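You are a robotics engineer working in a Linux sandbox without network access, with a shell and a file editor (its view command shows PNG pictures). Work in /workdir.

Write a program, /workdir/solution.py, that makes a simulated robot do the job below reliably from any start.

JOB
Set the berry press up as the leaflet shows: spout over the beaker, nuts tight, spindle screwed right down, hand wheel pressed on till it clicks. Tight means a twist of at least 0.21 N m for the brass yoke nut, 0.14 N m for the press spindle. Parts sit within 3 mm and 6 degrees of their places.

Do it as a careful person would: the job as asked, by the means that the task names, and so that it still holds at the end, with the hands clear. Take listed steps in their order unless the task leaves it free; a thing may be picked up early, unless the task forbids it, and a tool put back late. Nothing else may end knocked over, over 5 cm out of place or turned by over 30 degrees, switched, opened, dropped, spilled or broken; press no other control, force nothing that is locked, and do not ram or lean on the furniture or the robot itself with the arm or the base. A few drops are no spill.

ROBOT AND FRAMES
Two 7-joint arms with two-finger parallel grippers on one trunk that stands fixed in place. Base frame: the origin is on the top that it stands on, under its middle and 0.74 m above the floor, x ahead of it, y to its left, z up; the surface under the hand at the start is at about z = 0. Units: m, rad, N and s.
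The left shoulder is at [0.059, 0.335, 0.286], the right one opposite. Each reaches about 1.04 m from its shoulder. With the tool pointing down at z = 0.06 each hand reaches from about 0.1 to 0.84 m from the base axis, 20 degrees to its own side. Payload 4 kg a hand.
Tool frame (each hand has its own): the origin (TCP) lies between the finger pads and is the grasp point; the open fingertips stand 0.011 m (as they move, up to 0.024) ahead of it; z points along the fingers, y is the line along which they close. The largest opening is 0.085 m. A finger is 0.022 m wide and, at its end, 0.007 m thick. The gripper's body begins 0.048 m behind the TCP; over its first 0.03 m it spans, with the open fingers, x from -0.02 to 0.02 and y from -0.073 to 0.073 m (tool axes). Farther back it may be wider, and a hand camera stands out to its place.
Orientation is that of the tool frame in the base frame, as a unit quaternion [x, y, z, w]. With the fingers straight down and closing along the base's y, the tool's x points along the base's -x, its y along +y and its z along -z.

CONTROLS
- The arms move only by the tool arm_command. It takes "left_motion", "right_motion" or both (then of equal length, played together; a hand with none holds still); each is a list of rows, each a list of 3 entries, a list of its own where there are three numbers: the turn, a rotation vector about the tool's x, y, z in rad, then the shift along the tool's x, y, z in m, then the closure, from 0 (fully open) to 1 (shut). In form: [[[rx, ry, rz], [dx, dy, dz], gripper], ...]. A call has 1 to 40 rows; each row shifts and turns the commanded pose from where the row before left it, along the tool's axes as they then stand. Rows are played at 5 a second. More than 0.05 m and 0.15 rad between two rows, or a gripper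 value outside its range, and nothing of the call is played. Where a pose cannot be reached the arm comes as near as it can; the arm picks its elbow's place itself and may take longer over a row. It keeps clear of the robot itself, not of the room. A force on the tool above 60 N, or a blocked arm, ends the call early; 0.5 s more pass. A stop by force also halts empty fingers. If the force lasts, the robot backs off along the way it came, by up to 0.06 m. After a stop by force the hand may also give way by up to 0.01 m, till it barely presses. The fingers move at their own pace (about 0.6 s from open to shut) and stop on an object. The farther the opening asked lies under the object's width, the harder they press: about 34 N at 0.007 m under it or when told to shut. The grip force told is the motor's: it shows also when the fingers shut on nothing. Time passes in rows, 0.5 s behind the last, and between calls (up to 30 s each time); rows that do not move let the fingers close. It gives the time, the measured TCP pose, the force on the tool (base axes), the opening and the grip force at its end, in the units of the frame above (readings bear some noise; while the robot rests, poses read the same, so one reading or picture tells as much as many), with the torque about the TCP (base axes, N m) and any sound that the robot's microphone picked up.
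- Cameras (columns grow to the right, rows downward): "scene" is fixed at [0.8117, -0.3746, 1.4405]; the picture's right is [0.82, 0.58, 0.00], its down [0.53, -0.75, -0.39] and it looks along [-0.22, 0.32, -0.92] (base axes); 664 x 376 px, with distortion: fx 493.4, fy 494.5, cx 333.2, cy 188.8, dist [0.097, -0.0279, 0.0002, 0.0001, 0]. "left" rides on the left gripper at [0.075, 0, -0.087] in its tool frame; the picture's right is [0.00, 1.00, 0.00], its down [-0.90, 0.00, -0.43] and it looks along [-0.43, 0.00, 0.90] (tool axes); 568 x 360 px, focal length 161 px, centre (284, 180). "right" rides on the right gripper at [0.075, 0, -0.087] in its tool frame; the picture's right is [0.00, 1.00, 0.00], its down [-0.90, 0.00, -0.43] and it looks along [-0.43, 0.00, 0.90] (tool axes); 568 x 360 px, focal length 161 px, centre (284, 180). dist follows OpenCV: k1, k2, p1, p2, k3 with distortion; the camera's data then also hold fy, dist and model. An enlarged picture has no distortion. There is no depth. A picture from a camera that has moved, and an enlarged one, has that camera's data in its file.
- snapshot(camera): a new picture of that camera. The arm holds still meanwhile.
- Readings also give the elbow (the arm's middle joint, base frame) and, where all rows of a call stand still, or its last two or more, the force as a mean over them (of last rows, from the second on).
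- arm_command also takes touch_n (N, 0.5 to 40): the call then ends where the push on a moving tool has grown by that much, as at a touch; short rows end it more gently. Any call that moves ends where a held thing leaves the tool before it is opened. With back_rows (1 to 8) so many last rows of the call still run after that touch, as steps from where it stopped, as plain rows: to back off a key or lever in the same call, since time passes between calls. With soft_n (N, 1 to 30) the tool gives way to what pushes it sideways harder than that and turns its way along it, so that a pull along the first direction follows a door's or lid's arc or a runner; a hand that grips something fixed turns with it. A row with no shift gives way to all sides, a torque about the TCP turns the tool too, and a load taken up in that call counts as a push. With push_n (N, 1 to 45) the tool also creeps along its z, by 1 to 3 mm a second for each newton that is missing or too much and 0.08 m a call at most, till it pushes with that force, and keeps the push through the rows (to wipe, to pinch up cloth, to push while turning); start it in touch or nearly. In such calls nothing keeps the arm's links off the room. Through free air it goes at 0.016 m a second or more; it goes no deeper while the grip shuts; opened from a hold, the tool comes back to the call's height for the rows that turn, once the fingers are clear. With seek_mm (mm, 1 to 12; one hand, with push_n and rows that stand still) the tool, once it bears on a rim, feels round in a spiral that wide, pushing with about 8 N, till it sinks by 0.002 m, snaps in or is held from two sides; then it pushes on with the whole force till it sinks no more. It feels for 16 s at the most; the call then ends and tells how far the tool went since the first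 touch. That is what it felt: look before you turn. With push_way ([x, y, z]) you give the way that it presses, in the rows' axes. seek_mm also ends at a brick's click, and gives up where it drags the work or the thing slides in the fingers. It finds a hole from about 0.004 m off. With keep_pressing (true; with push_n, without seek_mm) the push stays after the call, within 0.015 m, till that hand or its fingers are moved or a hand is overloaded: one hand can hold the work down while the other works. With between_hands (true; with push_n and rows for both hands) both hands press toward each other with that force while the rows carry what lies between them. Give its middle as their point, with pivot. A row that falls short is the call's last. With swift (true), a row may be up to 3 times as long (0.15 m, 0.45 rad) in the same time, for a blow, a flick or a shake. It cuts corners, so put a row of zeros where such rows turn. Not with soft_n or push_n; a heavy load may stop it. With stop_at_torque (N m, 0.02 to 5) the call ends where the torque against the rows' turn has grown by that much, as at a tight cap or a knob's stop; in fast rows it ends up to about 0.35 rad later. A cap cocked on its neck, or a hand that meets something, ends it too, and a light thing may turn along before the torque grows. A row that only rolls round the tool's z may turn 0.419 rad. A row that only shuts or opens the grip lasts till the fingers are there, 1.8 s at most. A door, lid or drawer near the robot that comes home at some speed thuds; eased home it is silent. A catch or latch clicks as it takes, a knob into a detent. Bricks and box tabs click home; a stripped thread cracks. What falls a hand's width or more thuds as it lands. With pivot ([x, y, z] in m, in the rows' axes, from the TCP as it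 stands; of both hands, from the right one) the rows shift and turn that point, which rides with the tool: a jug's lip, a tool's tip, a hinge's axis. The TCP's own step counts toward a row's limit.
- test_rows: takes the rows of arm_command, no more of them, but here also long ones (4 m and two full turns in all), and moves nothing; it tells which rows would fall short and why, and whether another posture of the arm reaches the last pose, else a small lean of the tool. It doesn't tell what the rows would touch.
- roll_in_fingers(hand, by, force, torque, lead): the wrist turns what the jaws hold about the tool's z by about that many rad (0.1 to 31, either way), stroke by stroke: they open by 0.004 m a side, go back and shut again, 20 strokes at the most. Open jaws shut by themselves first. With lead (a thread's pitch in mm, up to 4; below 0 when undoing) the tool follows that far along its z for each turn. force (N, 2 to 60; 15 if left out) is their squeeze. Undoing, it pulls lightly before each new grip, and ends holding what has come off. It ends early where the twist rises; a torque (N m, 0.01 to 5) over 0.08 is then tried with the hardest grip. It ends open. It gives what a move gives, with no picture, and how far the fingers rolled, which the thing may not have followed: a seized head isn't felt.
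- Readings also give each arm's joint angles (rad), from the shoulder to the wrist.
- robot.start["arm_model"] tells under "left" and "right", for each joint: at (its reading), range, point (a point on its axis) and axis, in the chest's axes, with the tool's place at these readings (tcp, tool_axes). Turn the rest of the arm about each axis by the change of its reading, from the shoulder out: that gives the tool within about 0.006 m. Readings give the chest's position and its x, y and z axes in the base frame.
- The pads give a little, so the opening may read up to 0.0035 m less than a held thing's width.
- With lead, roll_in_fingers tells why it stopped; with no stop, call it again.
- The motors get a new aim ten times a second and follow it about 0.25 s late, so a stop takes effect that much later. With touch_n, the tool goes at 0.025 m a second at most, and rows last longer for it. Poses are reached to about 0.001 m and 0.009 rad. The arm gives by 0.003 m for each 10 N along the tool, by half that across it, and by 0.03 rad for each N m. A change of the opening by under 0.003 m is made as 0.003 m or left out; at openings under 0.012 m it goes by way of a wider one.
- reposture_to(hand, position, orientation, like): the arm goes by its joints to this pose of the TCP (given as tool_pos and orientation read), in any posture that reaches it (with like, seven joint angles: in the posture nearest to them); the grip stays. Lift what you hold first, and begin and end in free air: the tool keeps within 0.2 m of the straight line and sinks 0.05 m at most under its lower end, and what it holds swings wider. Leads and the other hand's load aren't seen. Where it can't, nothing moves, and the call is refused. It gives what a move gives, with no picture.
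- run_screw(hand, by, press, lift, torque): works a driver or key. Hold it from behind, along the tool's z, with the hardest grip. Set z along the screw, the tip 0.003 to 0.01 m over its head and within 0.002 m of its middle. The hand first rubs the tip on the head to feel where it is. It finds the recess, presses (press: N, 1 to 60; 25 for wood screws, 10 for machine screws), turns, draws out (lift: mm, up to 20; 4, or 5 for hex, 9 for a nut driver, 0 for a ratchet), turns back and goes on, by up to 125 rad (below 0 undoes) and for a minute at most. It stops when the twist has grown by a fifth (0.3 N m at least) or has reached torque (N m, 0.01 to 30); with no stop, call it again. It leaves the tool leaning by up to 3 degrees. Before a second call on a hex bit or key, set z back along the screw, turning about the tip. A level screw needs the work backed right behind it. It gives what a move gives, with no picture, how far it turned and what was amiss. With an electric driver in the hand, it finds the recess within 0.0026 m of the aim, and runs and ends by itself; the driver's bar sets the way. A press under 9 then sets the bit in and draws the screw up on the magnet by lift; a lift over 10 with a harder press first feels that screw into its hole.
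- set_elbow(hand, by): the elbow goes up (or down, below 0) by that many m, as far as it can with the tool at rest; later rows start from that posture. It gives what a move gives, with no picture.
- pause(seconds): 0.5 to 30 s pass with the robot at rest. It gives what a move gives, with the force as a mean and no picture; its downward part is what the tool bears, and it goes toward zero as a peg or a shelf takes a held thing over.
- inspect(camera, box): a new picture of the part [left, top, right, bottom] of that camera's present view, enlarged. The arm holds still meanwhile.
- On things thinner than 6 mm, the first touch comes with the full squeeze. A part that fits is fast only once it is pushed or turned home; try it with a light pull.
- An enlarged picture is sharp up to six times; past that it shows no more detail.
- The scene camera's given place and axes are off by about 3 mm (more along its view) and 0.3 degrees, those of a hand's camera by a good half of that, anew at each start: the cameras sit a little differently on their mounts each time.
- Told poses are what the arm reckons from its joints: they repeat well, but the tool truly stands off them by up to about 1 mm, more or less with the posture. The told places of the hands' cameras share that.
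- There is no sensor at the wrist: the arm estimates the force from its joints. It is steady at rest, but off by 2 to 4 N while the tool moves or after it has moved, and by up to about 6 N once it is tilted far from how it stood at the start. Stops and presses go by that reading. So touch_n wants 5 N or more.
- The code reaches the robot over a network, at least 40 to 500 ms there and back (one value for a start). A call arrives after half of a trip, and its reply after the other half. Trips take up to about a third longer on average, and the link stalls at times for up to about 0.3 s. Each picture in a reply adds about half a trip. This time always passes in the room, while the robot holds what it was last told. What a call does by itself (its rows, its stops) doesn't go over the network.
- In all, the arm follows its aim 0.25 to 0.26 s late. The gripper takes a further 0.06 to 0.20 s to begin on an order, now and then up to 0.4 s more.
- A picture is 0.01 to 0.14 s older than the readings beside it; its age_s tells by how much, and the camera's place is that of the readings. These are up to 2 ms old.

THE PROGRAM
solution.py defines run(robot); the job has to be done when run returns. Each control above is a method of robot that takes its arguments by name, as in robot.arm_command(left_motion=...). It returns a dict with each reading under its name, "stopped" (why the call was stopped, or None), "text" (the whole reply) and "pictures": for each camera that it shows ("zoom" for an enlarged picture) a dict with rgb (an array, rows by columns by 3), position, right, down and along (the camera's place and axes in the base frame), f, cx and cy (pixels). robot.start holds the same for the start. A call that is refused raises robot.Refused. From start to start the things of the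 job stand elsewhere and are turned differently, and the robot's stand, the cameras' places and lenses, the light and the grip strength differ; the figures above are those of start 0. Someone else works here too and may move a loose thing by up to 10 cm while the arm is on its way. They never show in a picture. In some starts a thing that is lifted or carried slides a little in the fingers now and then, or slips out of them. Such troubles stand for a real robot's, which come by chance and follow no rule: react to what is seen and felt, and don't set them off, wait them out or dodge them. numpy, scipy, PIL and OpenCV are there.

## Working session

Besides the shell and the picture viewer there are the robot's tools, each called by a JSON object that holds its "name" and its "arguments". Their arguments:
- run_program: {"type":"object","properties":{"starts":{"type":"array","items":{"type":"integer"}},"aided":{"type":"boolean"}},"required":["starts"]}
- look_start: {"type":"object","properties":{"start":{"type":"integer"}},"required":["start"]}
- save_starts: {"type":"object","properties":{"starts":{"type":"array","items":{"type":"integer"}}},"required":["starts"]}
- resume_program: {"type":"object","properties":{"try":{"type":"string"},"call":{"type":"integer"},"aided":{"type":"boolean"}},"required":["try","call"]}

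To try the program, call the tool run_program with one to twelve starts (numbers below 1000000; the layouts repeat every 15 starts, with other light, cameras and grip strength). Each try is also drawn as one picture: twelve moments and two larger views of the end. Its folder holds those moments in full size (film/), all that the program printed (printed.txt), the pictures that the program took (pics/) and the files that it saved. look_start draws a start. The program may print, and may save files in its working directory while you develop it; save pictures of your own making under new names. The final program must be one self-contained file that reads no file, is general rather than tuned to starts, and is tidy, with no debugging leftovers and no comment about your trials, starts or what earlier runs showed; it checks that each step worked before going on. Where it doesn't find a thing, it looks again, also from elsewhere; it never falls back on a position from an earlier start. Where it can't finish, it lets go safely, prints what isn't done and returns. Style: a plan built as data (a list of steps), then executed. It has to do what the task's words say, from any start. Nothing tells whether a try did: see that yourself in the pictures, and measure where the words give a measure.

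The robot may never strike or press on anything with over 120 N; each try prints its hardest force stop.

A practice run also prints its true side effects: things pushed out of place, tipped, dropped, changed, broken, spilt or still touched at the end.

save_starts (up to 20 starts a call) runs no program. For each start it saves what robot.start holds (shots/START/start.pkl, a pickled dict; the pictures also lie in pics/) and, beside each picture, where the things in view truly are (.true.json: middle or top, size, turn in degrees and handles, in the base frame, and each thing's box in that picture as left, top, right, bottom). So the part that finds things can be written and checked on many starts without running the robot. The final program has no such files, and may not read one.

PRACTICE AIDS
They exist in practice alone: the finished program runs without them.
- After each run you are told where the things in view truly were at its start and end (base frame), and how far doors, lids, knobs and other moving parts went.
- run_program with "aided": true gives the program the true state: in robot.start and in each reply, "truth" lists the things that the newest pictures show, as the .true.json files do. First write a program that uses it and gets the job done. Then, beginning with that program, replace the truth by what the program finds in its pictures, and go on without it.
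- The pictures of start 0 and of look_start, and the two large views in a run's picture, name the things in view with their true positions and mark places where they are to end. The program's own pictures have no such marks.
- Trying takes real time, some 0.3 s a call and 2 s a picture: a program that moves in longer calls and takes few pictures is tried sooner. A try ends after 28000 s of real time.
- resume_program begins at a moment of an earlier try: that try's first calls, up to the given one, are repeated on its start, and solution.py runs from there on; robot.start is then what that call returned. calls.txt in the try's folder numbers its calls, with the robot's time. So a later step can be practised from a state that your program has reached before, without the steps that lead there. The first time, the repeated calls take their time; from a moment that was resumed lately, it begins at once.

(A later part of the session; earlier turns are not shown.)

View /tmp/m.png

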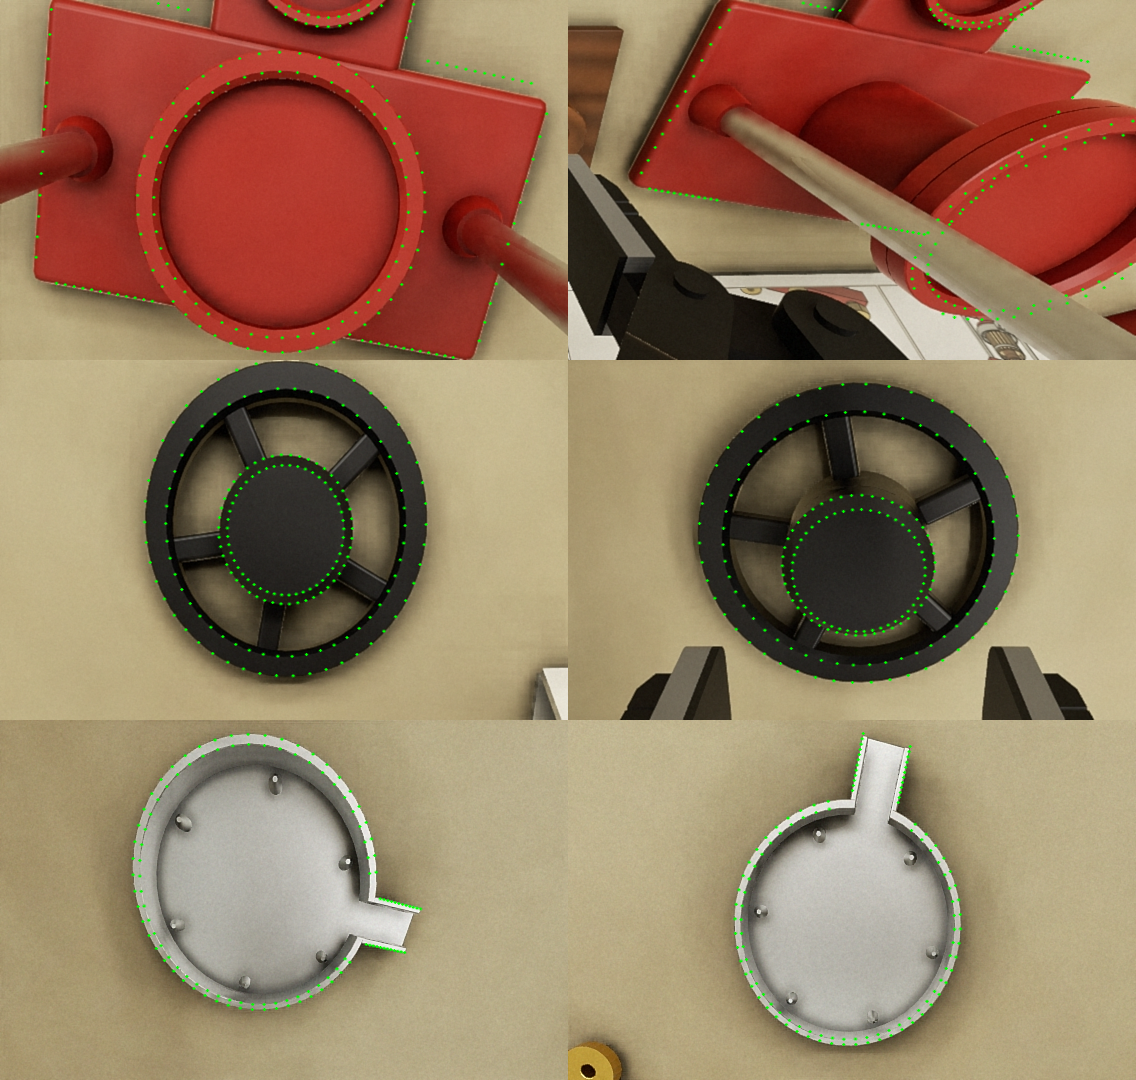

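```bash
cd /workdir; ls; ls src dev runs
```

```text
dev
pics
runs
shots
solution.py
src
start0
dev:
e1.py
explore_base.py
fix4.pkl
fix4b.pkl
fix4l.pkl
geo.py
lay.py
lib.py
m1.py
m2.py
m3.py
m4.py
m5.py
m6.py
m7.py
m8.py
mont.py
x.sh
x1.py
x10.py
x2.py
x3.py
x4.py
x5.py
x6.py
x7.py
x8.py
x9.py
x_base.py

runs:
002_start3
003_start4
004_start4
005_start4
007_start4
008_start1
008_start10
008_start13
008_start14
008_start6
008_start7
008_start9
009_start4
010_start4
011_start4
012_start4
013_start4
014_start4
015_start4
016_start4
017_start0
018_start4
019_start4

src:
a_geometry.py
b_vision.py
d_arm.py
```

```bash
cd /workdir; cat src/a_geometry.py src/b_vision.py src/d_arm.py
```

```text
"""Set up the berry press as its leaflet shows.

PLAN, at the end of the file, lists the steps; run() carries them out. The parts are found by
their colours in a survey of the table, measured by their edges from close by, measured again in
the fingers, set down by touch and looked at once more before the next step begins.

A pose is a 4 x 4 matrix in the base frame. A part's origin is the foot of its axis, with z up.
"""
import itertools
from dataclasses import dataclass, field

import cv2
import numpy as np
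from scipy.ndimage import gaussian_filter1d
from scipy.spatial.transform import Rotation

UP = np.array([0.0, 0.0, 1.0])


class Trouble(Exception):
    """A step did not go as it should."""


# ---------------------------------------------------------------------------------------------
# Geometry
# ---------------------------------------------------------------------------------------------

def rigid(six):
    """Pose(s) from a shift and a rotation vector."""
    six = np.asarray(six, float)
    flat = six.reshape(-1, 6)
    poses = np.tile(np.eye(4), (len(flat), 1, 1))
    poses[:, :3, :3] = Rotation.from_rotvec(flat[:, 3:]).as_matrix()
    poses[:, :3, 3] = flat[:, :3]
    return poses.reshape(six.shape[:-1] + (4, 4))


def at(x=0.0, y=0.0, z=0.0, yaw=0.0):
    return rigid([x, y, z, 0, 0, yaw])


def pitched(angle):
    return rigid([0, 0, 0, 0, angle, 0])


DOWN = np.diag([1.0, -1.0, -1.0, 1.0])
inverse = np.linalg.inv
norm = np.linalg.norm


def carry(pose, points):
    """Points given in the frame(s) of pose, in the outer frame."""
    return np.asarray(points, float) @ np.swapaxes(pose[..., :3, :3], -1, -2) + pose[..., None, :3, 3]


def raised(pose, height):
    return at(z=height) @ pose


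def turn_of(pose):
    return Rotation.from_matrix(pose[..., :3, :3]).as_rotvec()


def yaw_of(pose):
    return float(np.arctan2(pose[1, 0], pose[0, 0]))


def lean_of(pose):
    """Angle between the pose's z and the upright."""
    return float(np.arccos(np.clip(pose[2, 2], -1, 1)))


def wrap(angle):
    return (angle + np.pi) % (2 * np.pi) - np.pi


def swing(start, end):
    """Rotation vector of the shortest turn from one unit vector to another."""
    axis = np.cross(start, end)
    sine = norm(axis)
    return axis * (np.arctan2(sine, np.dot(start, end)) / sine if sine > 1e-9 else 0.0)


def span(half, step):
    count = int(round(half / step))
    return np.arange(-count, count + 1) * step


def grid(*axes):
    return np.stack(np.meshgrid(*axes, indexing="ij"), -1).reshape(-1, len(axes)).astype(float)


def pillar(x, y, radius, top):
    """Signed distance to an upright cylinder that stands on the table."""
    def distance(p):
        return outside(np.hypot(p[..., 0] - x, p[..., 1] - y) - radius, p[..., 2] - top)
    return distance


def slab(x0, x1, y0, y1, top):
    """Signed distance to a box that stands on the table."""
    def distance(p):
        return outside(np.maximum(x0 - p[..., 0], p[..., 0] - x1),
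                       np.maximum(y0 - p[..., 1], p[..., 1] - y1), p[..., 2] - top)
    return distance


def outside(*gaps):
    gaps = np.array(gaps)
    return norm(np.maximum(gaps, 0), axis=0) + np.minimum(gaps.max(0), 0)


# ---------------------------------------------------------------------------------------------
# Pictures, and fitting a part's edges to them
# ---------------------------------------------------------------------------------------------

def ring(radius, z, x=0.0, y=0.0, count=48, arc=(0, 360)):
    """Edge points (place and direction) on a level circle."""
    a = np.radians(arc[0] + (arc[1] - arc[0]) * (np.arange(count) + 0.5) / count)
    return np.c_[x + radius * np.cos(a), y + radius * np.sin(a), z + 0 * a, -np.sin(a), np.cos(a), 0 * a]


def stroke(start, end, count=12):
    """Edge points on a straight line."""
    way = np.subtract(end, start)
    return np.c_[np.linspace(start, end, count), np.tile(way / norm(way), (count, 1))]


def flanks(eye, radius, z0, z1, count=10):
    """Edge points on the outline of a cylinder about z, as it looks from eye."""
    off = np.arccos(min(1.0, radius / np.hypot(eye[0], eye[1])))
    sides = np.arctan2(eye[1], eye[0]) + np.array([-off, off])
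    return np.vstack([stroke([radius * np.cos(a), radius * np.sin(a), z0],
                             [radius * np.cos(a), radius * np.sin(a), z1], count) for a in sides])


class View:
    """A picture, with the pose of its camera (x right, y down, z ahead)."""

    def __init__(self, picture, camera=None, tool=None, opening=0.0):
        self.rgb = np.asarray(picture["rgb"])
        self.focal = np.array([picture["f"], picture.get("fy", picture["f"])])
        self.centre = np.array([picture["cx"], picture["cy"]]) - 0.5
        self.bend = picture.get("dist", (0.0, 0.0))[:2]
        self.size = np.array(self.rgb.shape[1::-1])
        if camera is None:
            camera = np.eye(4)
            camera[:3] = np.column_stack([picture[k] for k in ("right", "down", "along", "position")])
        self.camera, self.tool, self.opening = camera, tool, opening
        self.tones = np.sqrt(self.rgb.astype(np.float32))

    def pixels(self, points):
        """Pixels of points given in the camera's frame."""
        plane = points[..., :2] / np.maximum(points[..., 2:], 1e-3)
        if self.bend[0]:
            r2 = np.minimum((plane ** 2).sum(-1, keepdims=True), 1.5)
            plane = plane * (1 + self.bend[0] * r2 + self.bend[1] * r2 ** 2)
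        return self.centre + self.focal * plane

    def shows(self, points):
        """Which points (camera's frame) are in the picture and not behind the camera's own hand."""
        spots = self.pixels(points)
        seen = ((spots > 2) & (spots < self.size - 3)).all(-1)
        if self.tool is not None:
            mount = inverse(self.tool) @ self.camera
            eye, rays = mount[:3, 3], points @ mount[:3, :3].T + 1e-9
            for low, high in hand_boxes(self.opening):
                first, last = (low - eye) / rays, (high - eye) / rays
                enter, leave = np.minimum(first, last).max(-1), np.maximum(first, last).min(-1)
                seen &= (enter > leave) | (enter > 1) | (leave < 0)
        return seen

    def sample(self, image, spots):
        """Values of an image at rows and columns of pixels; nothing beyond its border."""
        spots = np.clip(spots, -9, 9999).astype(np.float32)
        return cv2.remap(image, spots[..., 0], spots[..., 1], cv2.INTER_LINEAR)

    def outline(self, relative, edges):
        """Pixels and unit directions of edge points, for pose(s) relative to the camera."""
        spots = self.pixels(carry(relative, edges[:, :3]))
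        ways = self.pixels(carry(relative, edges[:, :3] + 1e-3 * edges[:, 3:])) - spots
        return spots, ways / (norm(ways, axis=-1, keepdims=True) + 1e-9)

    def agreement(self, relative, edges, blur):
        """For each of many poses, how well the picture's edges run along the model's (-1 to 1)."""
        depth = carry(relative[len(relative) // 2], edges[:, :3])[:, 2].mean()
        sigma = max(0.8, blur * self.focal[0] / depth)
        smooth = cv2.GaussianBlur(self.tones, (0, 0), 1.0)
        gx, gy = (cv2.Sobel(smooth, cv2.CV_32F, *order, scale=1 / 8) for order in ((1, 0), (0, 1)))
        power = (gx ** 2 + gy ** 2).sum(2) + 0.12 ** 2
        grain = np.dstack([(gy ** 2 - gx ** 2).sum(2), -2 * (gx * gy).sum(2)]) / power[..., None]
        grain = cv2.GaussianBlur(grain, (0, 0), sigma)
        scores = []
        for chunk in np.array_split(relative, len(relative) // 2000 + 1):
            spots, ways = self.outline(chunk, edges)
            found = self.sample(grain, spots)
            scores.append((found[..., 0] * (ways[..., 0] ** 2 - ways[..., 1] ** 2)
                           + found[..., 1] * 2 * ways[..., 0] * ways[..., 1]).mean(1))
        return np.concatenate(scores)

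    def find_edges(self, relative, edges, reach):
        """The picture's edge near each model point: pixel, normal, metres a pixel, found or not."""
        spots, ways = self.outline(relative, edges)
        normals = ways[:, ::-1] * [1, -1]
        scale = carry(relative, edges[:, :3])[:, 2] / self.focal[0]
        wide = np.maximum(reach / scale, 1.5)
        steps = span(wide.max() + 3, 0.5)
        lines = spots[:, None] + steps[:, None] * normals[:, None]
        profile = sum(self.sample(self.tones, lines + side * ways[:, None]) for side in (-1.5, 0, 1.5))
        slope = norm(gaussian_filter1d(profile, 1.6, axis=1, order=1), axis=2)
        before, here, after = slope[:, :-2], slope[:, 1:-1], slope[:, 2:]
        away = steps[1:-1] / wide[:, None]
        peak = (here >= before) & (here > after) & (here > 0.12) & (abs(away) < 1)
        best = (peak * np.sqrt(here) * (1 - 0.6 * away ** 2)).argmax(1)
        pick = np.arange(len(spots)), best
        fine = 0.25 * (before[pick] - after[pick]) / (before[pick] - 2 * here[pick] + after[pick] - 1e-9)
        shift = steps[1:-1][best] + np.clip(fine, -0.5, 0.5)
        return spots + shift[:, None] * normals, normals, scale, peak[pick]


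def visible_edges(view, relative, model):
    edges = model(inverse(relative)[:3, 3])
    return edges[view.shows(carry(relative, edges[:, :3]))]


def fit_edges(views, model, relatives, leeway, trials=None, reach=0.0012):
    """Fit the edges of a model to some views.

    relatives(x) gives the model's pose in each view's camera for the unknowns x, which are expected
    to lie within leeway of zero. The fit begins at the best of the trials. Returns x and the share
    of the model's visible edges that the pictures bear out.
    """
    leeway = np.asarray(leeway, float)
    x = np.zeros(len(leeway))
    if trials is not None:
        scores = np.zeros(len(trials))
        for view, first, many in zip(views, relatives(x), relatives(trials)):
            edges = visible_edges(view, first, model)
            if len(edges):
                scores += view.agreement(many, edges[::len(edges) // 120 + 1], reach / 2)
        x = trials[scores.argmax()].copy()
    free = np.flatnonzero(leeway)
    nudges = np.vstack([np.zeros(len(x)), 1e-5 * np.eye(len(x))[free]])
    support = 0.0
    for width in reach * np.array([1.3, 1.0, 0.7, 0.5, 0.4]):
        sets = [visible_edges(view, relative, model) for view, relative in zip(views, relatives(x))]
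        if min(len(edges) for edges in sets) < 10:
            return x, 0.0
        found = [view.find_edges(relative, edges, width)
                 for view, relative, edges in zip(views, relatives(x), sets)]
        for _ in range(4):
            rows, weights, good = [], [], []
            for view, many, edges, (spots, normals, scale, real) in zip(
                    views, relatives(x + nudges), sets, found):
                gaps = ((view.pixels(carry(many, edges[:, :3])) - spots) * normals).sum(-1) * scale
                slack = np.maximum(width / 3, 0.5 * scale)
                rows.append(gaps.T)
                weights.append(real / (1 + (gaps[0] / slack) ** 2) * 12 / len(edges) / 1.5e-4 ** 2)
                good.append(real & (abs(gaps[0]) < np.maximum(3e-4, 0.8 * scale)))
            rows, weights = np.vstack(rows), np.concatenate(weights)
            slopes = (rows[:, 1:] - rows[:, :1]) / 1e-5
            stiff = leeway[free] ** -2
            x[free] -= np.linalg.solve(slopes.T * weights @ slopes + np.diag(stiff),
                                       slopes.T * weights @ rows[:, 0] + stiff * x[free])
            support = float(np.concatenate(good).mean())
    return x, support


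def fit_pose(views, model, guess, leeway, trials=None, axes=None, reach=0.0012):
    """The pose near guess that the views bear out best; the unknowns are shifts and turns in axes."""
    axes = guess if axes is None else axes
    rest = inverse(axes) @ guess
    leads = [inverse(view.camera) @ axes for view in views]
    x, support = fit_edges(views, model, lambda x: [lead @ rigid(x) @ rest for lead in leads],
                           leeway, trials, reach)
    return axes @ rigid(x) @ rest, support


# ---------------------------------------------------------------------------------------------
# One arm: its reach, its outline, its moves and its camera
# ---------------------------------------------------------------------------------------------

UPPER_ARM, FOREARM, HAND_LENGTH = 0.4208, 0.3143, 0.3095
FULL_OPENING = 0.0851
LENS = rigid([0.075, 0, -0.087, 0, -0.4445, 0]) @ at(yaw=np.pi / 2)
TOUCH = 6.0


def fingertip(opening):
    """How far the fingertips stand ahead of the TCP."""
    return np.sqrt(0.0571 ** 2 - (opening / 2 - 0.0054) ** 2) - 0.0324


def hand_boxes(opening):
    """Corners of boxes (tool frame) round what the hand hides from its own camera."""
    tip, half = fingertip(opening), opening / 2
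    boxes = [(np.array([-0.04, -0.04, -0.15]), np.array([0.03, 0.04, -0.055]))]
    for wide, y0, y1, z0, z1 in ((0.012, half - 0.001, half + 0.013, tip - 0.04, tip + 0.001),
                                 (0.020, half - 0.006, half + 0.032, tip - 0.06, tip - 0.037),
                                 (0.020, 0.0, 0.07, -0.09, tip - 0.055)):
        boxes.append((np.array([-wide, y0, z0]), np.array([wide, y1, z1])))
        boxes.append((np.array([-wide, -y1, z0]), np.array([wide, -y0, z1])))
    return boxes


def hand_balls(opening):
    """Balls (tool frame: x, y, z, radius) that fill the hand and its camera."""
    tip, half = fingertip(opening), opening / 2
    finger = [(x, half + radius, tip - back, radius) for x in (-0.0075, 0, 0.0075)
              for back, radius in ((0.0035, 0.0035), (0.011, 0.004), (0.02, 0.005), (0.03, 0.006))]
    finger += [(0, half + 0.011, tip - 0.044, 0.016), (0, half + 0.018, tip - 0.056, 0.016),
               (0, 0.034 + 0.55 * half, -0.06, 0.017), (0, 0.052 + 0.1 * half, -0.085, 0.015)]
    body = [(0, 0, -z, 0.039) for z in np.arange(0.085, 0.33, 0.03)]
    body += [(0.083, 0, -0.095, 0.024), (0.055, 0, -0.11, 0.016), (-0.04, 0, -0.088, 0.02)]
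    body += [(0.06, y, -0.14, 0.025) for y in (-0.028, 0, 0.028)]
    finger = np.array(finger)
    return np.vstack([finger, finger * [1, -1, 1, 1], body])


def tool_pose(stance):
    """Pose(s) from stances: x, y, z, the lean about the base's x and y, and the heading of the tool's x."""
    stance = np.asarray(stance, float)
    return rigid(stance * [1, 1, 1, 1, 1, 0]) @ rigid(stance * [0, 0, 0, 0, 0, 1]) @ DOWN


def between(stances, step=0.02, turn=0.1, eased=False):
    """Stances along the straight legs from each stance to the next, the first one left out."""
    legs = []
    for start, end in zip(stances, stances[1:]):
        way = end - start
        count = max(norm(way[:3]) / step, (norm(way[3:5]) + abs(way[5])) / turn, 1)
        pace = np.ones(int(np.ceil(count)))
        if eased:
            pace = np.r_[0.4, pace, 0.4]
        legs.append(start + np.cumsum(pace)[:, None] / pace.sum() * way)
    return np.vstack(legs)


class Arm:
    def __init__(self, robot, readings, name):
        self.robot, self.readings, self.name = robot, readings, name
        self.side = 1 if name == "left" else -1
        self.shoulder = np.array([0.059, 0.33 * self.side, 0.286])
        self.lens = LENS
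        self.calibrated = False
        self.closure = 0.0
        self.load = None

    # What it reads

    def reading(self, name):
        return np.asarray(self.readings[f"{self.name}_{name}"], float)

    @property
    def pose(self):
        pose = np.eye(4)
        pose[:3, :3] = Rotation.from_quat(self.reading("orientation")).as_matrix()
        pose[:3, 3] = self.reading("tool_pos")
        return pose

    @property
    def opening(self):
        return float(self.reading("opening"))

    # What it can reach

    def bearing(self, poses):
        way = poses[..., :3, 3] - HAND_LENGTH * poses[..., :3, 2] - self.shoulder
        return np.arctan2(way[..., 1], way[..., 0])

    def stance(self, pose, twist=0.0):
        """The stance of a pose, with the heading that leaves the wrist's twist nearest to twist."""
        lean = swing(-UP, pose[:3, 2])
        heading = yaw_of(rigid([0, 0, 0, *-lean]) @ pose)
        middle = self.bearing(pose) + twist
        return np.array([*pose[:3, 3], *lean[:2], middle + wrap(heading - middle)])

    def present(self):
        return self.stance(self.pose, -self.side * self.reading("joint angles")[6])

    def ease(self, stances):
        """How far the arm is from its limits at each stance, in about metres; below 0 is out of reach."""
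        poses = tool_pose(stances)
        way = poses[..., :3, 3] - HAND_LENGTH * poses[..., :3, 2] - self.shoulder
        length = norm(way, axis=-1, keepdims=True)
        along = way / length
        over = UP - along[..., 2:] * along
        ahead = np.minimum((UPPER_ARM ** 2 - FOREARM ** 2 + length ** 2) / (2 * length), UPPER_ARM)
        elbow = ahead * along + np.sqrt(UPPER_ARM ** 2 - ahead ** 2) * over / norm(over, axis=-1, keepdims=True)
        forearm = (way - elbow) / norm(way - elbow, axis=-1, keepdims=True)
        bend = np.arccos(np.clip((forearm * poses[..., :3, 2]).sum(-1), -1, 1))
        twist = np.asarray(stances)[..., 5] - self.bearing(poses)
        return np.min([0.727 - length[..., 0], length[..., 0] - 0.265, norm(way[..., :2], axis=-1) - 0.13,
                       0.2 * (1.98 - bend), 0.1 * (2.6 - abs(twist))], axis=0)

    def rows(self, stances):
        poses = np.concatenate([[self.pose], tool_pose(stances)])
        steps = inverse(poses[:-1]) @ poses[1:]
        return [[turn.tolist(), step[:3, 3].tolist(), self.closure] for turn, step in zip(turn_of(steps), steps)]

    def can_follow(self, stances):
        """Whether the robot's own check lets the arm go through these stances."""
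        path = between([self.present(), *stances], step=0.25, turn=0.8)[:40]
        try:
            return "every row is in reach" in self.robot.test_rows(**{f"{self.name}_motion": self.rows(path)})
        except self.robot.Refused:
            return False

    # How it moves

    def call(self, control, **arguments):
        reply = getattr(self.robot, control)(**arguments)
        self.readings.update(reply)
        return reply

    def play(self, rows, **options):
        for first in range(0, len(rows), 40):
            reply = self.call("arm_command", **{f"{self.name}_motion": rows[first:first + 40]}, **options)
            if reply["stopped"]:
                break
        return reply

    def still(self, count=1):
        return [[[0, 0, 0], [0, 0, 0], self.closure]] * count

    def follow(self, stances, step=0.04):
        """Go through the stances in free air."""
        path = between([self.present(), *stances], step, 0.14, eased=True)
        for piece in np.array_split(path, (len(path) + 38) // 39):
            reply = self.play(self.rows(piece) + self.still())
            if reply["stopped"]:
                raise Trouble(f"the {self.name} arm was stopped on its way: {reply['stopped']}")
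        error = inverse(self.pose) @ tool_pose(path[-1])
        if norm(error[:3, 3]) > 0.006 or norm(turn_of(error)) > 0.04:
            raise Trouble(f"the {self.name} arm fell short")

    def glide(self, pose, step=0.02):
        """Go straight to a pose near by."""
        now = self.present()
        self.follow([self.stance(pose, now[5] - self.bearing(self.pose))], step)

    def settle(self, pose):
        """Go straight to a pose near by, and mend what is left over."""
        self.glide(pose)
        for _ in range(3):
            error = inverse(self.pose) @ pose
            if norm(error[:3, 3]) < 0.0003 and norm(turn_of(error)) < 0.004:
                break
            self.play([[turn_of(error).tolist(), error[:3, 3].tolist(), self.closure]] + self.still())

    def sink(self, depth, force=TOUCH, step=0.001):
        """Go straight down by depth at most; tells whether something was touched on the way."""
        count = int(np.ceil(depth / step))
        row = [[0, 0, 0], (self.pose[:3, :3].T @ UP * -depth / count).tolist(), self.closure]
        return bool(self.play([row] * count, touch_n=force)["stopped"])

    def set_fingers(self, opening):
        self.closure = float(np.clip(1 - opening / FULL_OPENING, 0, 1))
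        self.play(self.still(2))

    # What it sees

    def look(self, points=None, box=None):
        """An enlarged picture that holds the points (base frame), or of a box of pixels."""
        if box is None:
            seen = carry(inverse(self.pose @ self.lens), points)
            spots = np.array([284, 180]) + 161.1 * seen[:, :2] / np.maximum(seen[:, 2:], 0.01)
            low, high = spots.min(0), spots.max(0)
            half = max((high - low)[0] / 568, (high - low)[1] / 360, 1 / 6) * np.array([284, 180])
            half = np.minimum(half, [284, 180])
            middle = np.clip((low + high) / 2, half, [568, 360] - half)
            box = [*(middle - half), *(middle + half)]
        reply = self.call("inspect", camera=self.name, box=[int(round(v)) for v in box])
        return View(reply["pictures"]["zoom"], self.pose @ self.lens, self.pose, self.opening)
```

```bash
cd /workdir; cat dev/lib.py dev/lay.py dev/x_base.py dev/x.sh; wc -l dev/*.py
```

```text
import sys,pickle,glob,os
src=''.join(open(f).read() for f in sorted(glob.glob('/workdir/src/[a-y]_*.py')))
open('/tmp/_lib.py','w').write(src)
exec(compile(src,'/tmp/_lib.py','exec'))
np.set_printoptions(precision=4, suppress=True, linewidth=200)
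def oldfix(f):
    f=pickle.load(open('/workdir/dev/'+f,'rb')); return LENS@rigid(np.r_[f[:3],-f[3:6]])
def lview(l,lens):
    return View(l[4],l[2]@lens,l[2],l[3])
def overlay(view,pose,model,sc=1,col=(0,255,0),im=None):
    if im is None: im=cv2.resize(view.rgb,None,fx=sc,fy=sc,interpolation=cv2.INTER_CUBIC)[...,::-1].copy()
    rel=inverse(view.camera)@pose
    e=visible_edges(view,rel,model)
    for u,v in (view.pixels(carry(rel,e[:,:3]))+.5)*sc-.5:
        cv2.circle(im,(int(round(u*8)),int(round(v*8))),7,col,-1,cv2.LINE_AA,3)
    return im
def tile(ims,cols,name='/tmp/m.png',sc=1):
    H=max(i.shape[0] for i in ims);W=max(i.shape[1] for i in ims)
    ims=[np.pad(i,((0,H-i.shape[0]),(0,W-i.shape[1]),(0,0))) for i in ims]
    while len(ims)%cols: ims.append(np.zeros_like(ims[0]))
    im=np.vstack([np.hstack(ims[k:k+cols]) for k in range(0,len(ims),cols)])
    if sc!=1: im=cv2.resize(im,None,fx=sc,fy=sc,interpolation=cv2.INTER_AREA)
    cv2.imwrite(name,im)
def unwrap(view,pose,z0,z1,r,res=1e-4):
    eye=(inverse(pose)@view.camera)[:3,3]; s=np.array([-eye[1],eye[0],0]); s/=norm(s)
    Z,S=np.meshgrid(np.arange(z0,z1,res),np.arange(-r,r,res))
    P=S[...,None]*s+Z[...,None]*UP
    im=view.sample(view.rgb,view.pixels(carry(inverse(view.camera)@pose,P.reshape(-1,3)).reshape(P.shape)))[...,::-1].copy()
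    for z in np.arange(np.ceil(z0/.005)*.005,z1,.005): cv2.line(im,(int(round((z-z0)/res)),0),(int(round((z-z0)/res)),8+6*(round(z/.005)%2==0)),(255,0,0),1)
    return im
sys.path.insert(0,'/workdir/dev')
from lay import truth as truth_of
def start_of(n): return pickle.load(open(f'/workdir/shots/{n}/start.pkl','rb'))
def tool_of(st,h):
    P=np.eye(4); P[:3,:3]=Rotation.from_quat(st[h+'_orientation']).as_matrix(); P[:3,3]=st[h+'_tool_pos']; return P
def tpose(T,k):
    t=T[k]; P=at(t['centre'][0],t['centre'][1],0,np.radians(t['yaw']))
    return P@at(y={'frame':0.035,'pan':0.0135}.get(k,0))
def old_views(tag):
    L=pickle.load(open('/workdir/runs/005_start4/log.pkl','rb')); out=[]
    for l in L:
        if l[0]==tag:
            P=np.eye(4); P[:3,3]=l[2][0]; P[:3,:3]=l[2][1]
            out.append(View(l[3],P@oldfix('fix4b.pkl' if l[1][0]=='r' else 'fix4l.pkl'),P,.085))
    return out
def refine(views,make,g0,pose,names=None,reach=.001,yaw=False):
    """make(g)->model; per-view xy offsets with prior"""
    g=np.array(g0,float); n=len(g); x=np.zeros(n+3+2*len(views)); x[:n]=g
    def rel(x,i): return inverse(views[i].camera)@pose@at(x[n]+x[n+3+2*i],x[n+1]+x[n+4+2*i],0,x[n+2])
    for w in (2,1.5,1,.7,.5):
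        F=[];M=[]
        for i,v in enumerate(views):
            eye=inverse(rel(x,i))[:3,3]; e=make(x[:n])(eye); m=v.shows(carry(rel(x,i),e[:,:3])); M.append((eye,m)); F.append(v.find_edges(rel(x,i),e[m],reach*w))
        res=lambda x:np.concatenate([((v.pixels(carry(rel(x,i),make(x[:n])(M[i][0])[M[i][1],:3]))-F[i][0])*F[i][1]).sum(1)*F[i][2] for i,v in enumerate(views)])
        ok=np.concatenate([f[3] for f in F])
        for it in range(3):
            r=res(x); W=ok/(1+(r/(reach*w/4))**2)/(1.5e-4**2)/8
            J=np.array([(res(x+1e-5*e)-r)/1e-5 for e in np.eye(len(x))]).T
            st=np.r_[[.002]*n,.003,.003,.03 if yaw else 1e-6,[.0003]*(2*len(views))]**-2; x0=np.r_[g0,np.zeros(len(x)-n)]
            x-=np.linalg.solve(J.T*W@J+np.diag(st),J.T*W@r+st*(x-x0))
    print('g',np.round(x[:n]*1000,2),'pose',x[n:n+3],'support',(ok&(abs(r)<3e-4)).mean().round(2))
    return x[:n],pose@at(x[n],x[n+1],0,x[n+2])
import json,glob,numpy as np,sys
def truth(n):
    T={}
    for f in sorted(glob.glob(f'/workdir/shots/{n}/pics/*.true.json'))+sorted(glob.glob(f'/workdir/shots/{(n+15)%30}/pics/*.true.json')):
        for t in json.load(open(f))['things']:
            k=t['name'].split()[-1]
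            if k=='nut' and k in T and not np.allclose(T[k]['centre'],t['centre'],atol=.003): k='nut2'
            T.setdefault(k,t)
    return T
if __name__=='__main__':
  for n in range(15):
    T=truth(n)
    print(n,' '.join(f"{k[:4]}({T[k]['centre'][0]:.2f},{T[k]['centre'][1]:.2f}"+(f",{T[k]['yaw']:.0f}" if k in('frame','pan','yoke','spindle','leaflet') else '')+')' for k in ('frame','beaker','pan','basket','plate','block','yoke','nut','nut2','spindle','wheel','holder','leaflet') if k in T))

np.set_printoptions(precision=4, suppress=True, linewidth=200)
import pickle
def truth(st):
    T={}
    for t in st.get('truth',[]):
        n=t['name'].split()[-1]
        if n=='nut' and n in T:
            if np.allclose(T[n]['centre'],t['centre']): continue
            n='nut2'
        T[n]=t
    return T
def tpose(T,k):
    t=T[k]; P=at(t['centre'][0],t['centre'][1],t['foot_top_z'][0],np.radians(t['yaw']))
    return P@at(y={'frame':0.035,'pan':0.0135}.get(k,0))
class X:
    def __init__(s,robot):
        s.robot=robot; s.rd=dict(robot.start); s.L=Arm(robot,s.rd,'left'); s.R=Arm(robot,s.rd,'right'); s.T=truth(robot.start)
        for a in (s.L,s.R):
            if a.reading('grasp_force')>5: a.closure=1.0
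            else: a.closure=float(np.clip(1-a.opening/FULL_OPENING,0,1))
    def scene(s,*keys):
        r=s.L.call('snapshot',camera='scene'); t=truth(r); s.T.update(t)
        for k in keys: print('   truth',k,{a:t[k][a] for a in('centre','yaw','tilt','foot_top_z')} if k in t else None)
    def snap(s,a,*keys):
        r=a.call('snapshot',camera=a.name); t=truth(r); s.T.update(t)
        for k in keys: print('   truth',k,{a:t[k][a] for a in('centre','yaw','tilt','foot_top_z')} if k in t else None)
    def over(s,a,pose,h=0.33,twist=0.0):
        now=a.present(); end=a.stance(pose,twist)
        u=now.copy(); u[2]=max(h,now[2]); v=end.copy(); v[2]=max(h,end[2])
        a.follow([u,v,end])
    def park(s,a):
        s.over(a,tool_pose([0.28,0.30*a.side,0.36,0,0,0]),0.36)
    def state(s,a,tag):
        print(tag,a.pose[:3,3],'open %.4f'%a.opening,'grip',a.reading('grasp_force'),'F',a.reading('wrist_force'),'M',a.reading('moment'),'t',s.rd['t'])
    def pick(s,a,G,opening,width,h=0.33):
        a.closure=1-opening/FULL_OPENING
        s.over(a,raised(G,0.06),h); a.settle(raised(G,0.02)); a.settle(G); s.state(a,' at grasp')
        a.set_fingers(max(0,width-0.008)); s.state(a,' gripped')
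        a.glide(raised(a.pose,0.06),0.01); s.state(a,' lifted')
    def place(s,a,G,above,depth,opening,h=0.33):
        s.over(a,raised(G,above+0.03),h); a.settle(raised(G,above)); s.state(a,' above')
        hit=a.sink(depth); s.state(a,' sunk %s'%hit); print('   dz to plan %.4f'%(a.pose[2,3]-G[2,3]),s.rd['stopped'])
        a.set_fingers(opening); s.state(a,' opened')
        a.glide(raised(a.pose,0.05),0.01)
def grip(height,width,x=0,y=0,yaw=0):
    return at(x,y,height+fingertip(width),yaw)@DOWN
def best(a,pairs):
    return max(pairs,key=lambda p:min(a.ease(a.stance(q)) for q in p)-0.02*sum(abs(wrap(a.stance(q)[5]-a.bearing(q))) for q in p))
def said(r):
    print('   SAID',' | '.join(l for l in r['text'].split('\n') if not l.startswith(('left_','right_','chest','t:'))),'| stopped:',r['stopped'])
LOG=[]
def shot(a,tag,centre,half):
    v=a.look(np.array(centre)+grid([-half,half],[-half,half],[0]))
    r=a.readings
    LOG.append((tag,a.name,a.pose,a.opening,r['pictures']['zoom'],r.get('truth'))); pickle.dump(LOG,open('log.pkl','wb'))
    return v
def swivel(a):
    P=a.pose; w=P[:3,3]-HAND_LENGTH*P[:3,2]-a.shoulder; u=w/norm(w); e=a.reading('elbow')-a.shoulder
    o=UP-u[2]*u; o/=norm(o); n=np.cross(o,u)
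    return round(float(np.degrees(np.arctan2(e@n,e@o))),1)
#!/bin/bash
cd /workdir; cat src/a_geometry.py src/b_vision.py src/d_arm.py dev/x_base.py dev/$1.py > solution.py; python3 -c "import solution"
   25 dev/e1.py
   56 dev/explore_base.py
   90 dev/geo.py
   13 dev/lay.py
   62 dev/lib.py
   19 dev/m1.py
   16 dev/m2.py
   15 dev/m3.py
   41 dev/m4.py
   23 dev/m5.py
   30 dev/m6.py
    6 dev/m7.py
   13 dev/m8.py
   14 dev/mont.py
   12 dev/x1.py
   25 dev/x10.py
   22 dev/x2.py
   17 dev/x3.py
   12 dev/x4.py
    4 dev/x5.py
   27 dev/x6.py
   12 dev/x7.py
   17 dev/x8.py
   21 dev/x9.py
   61 dev/x_base.py
  653 total
```

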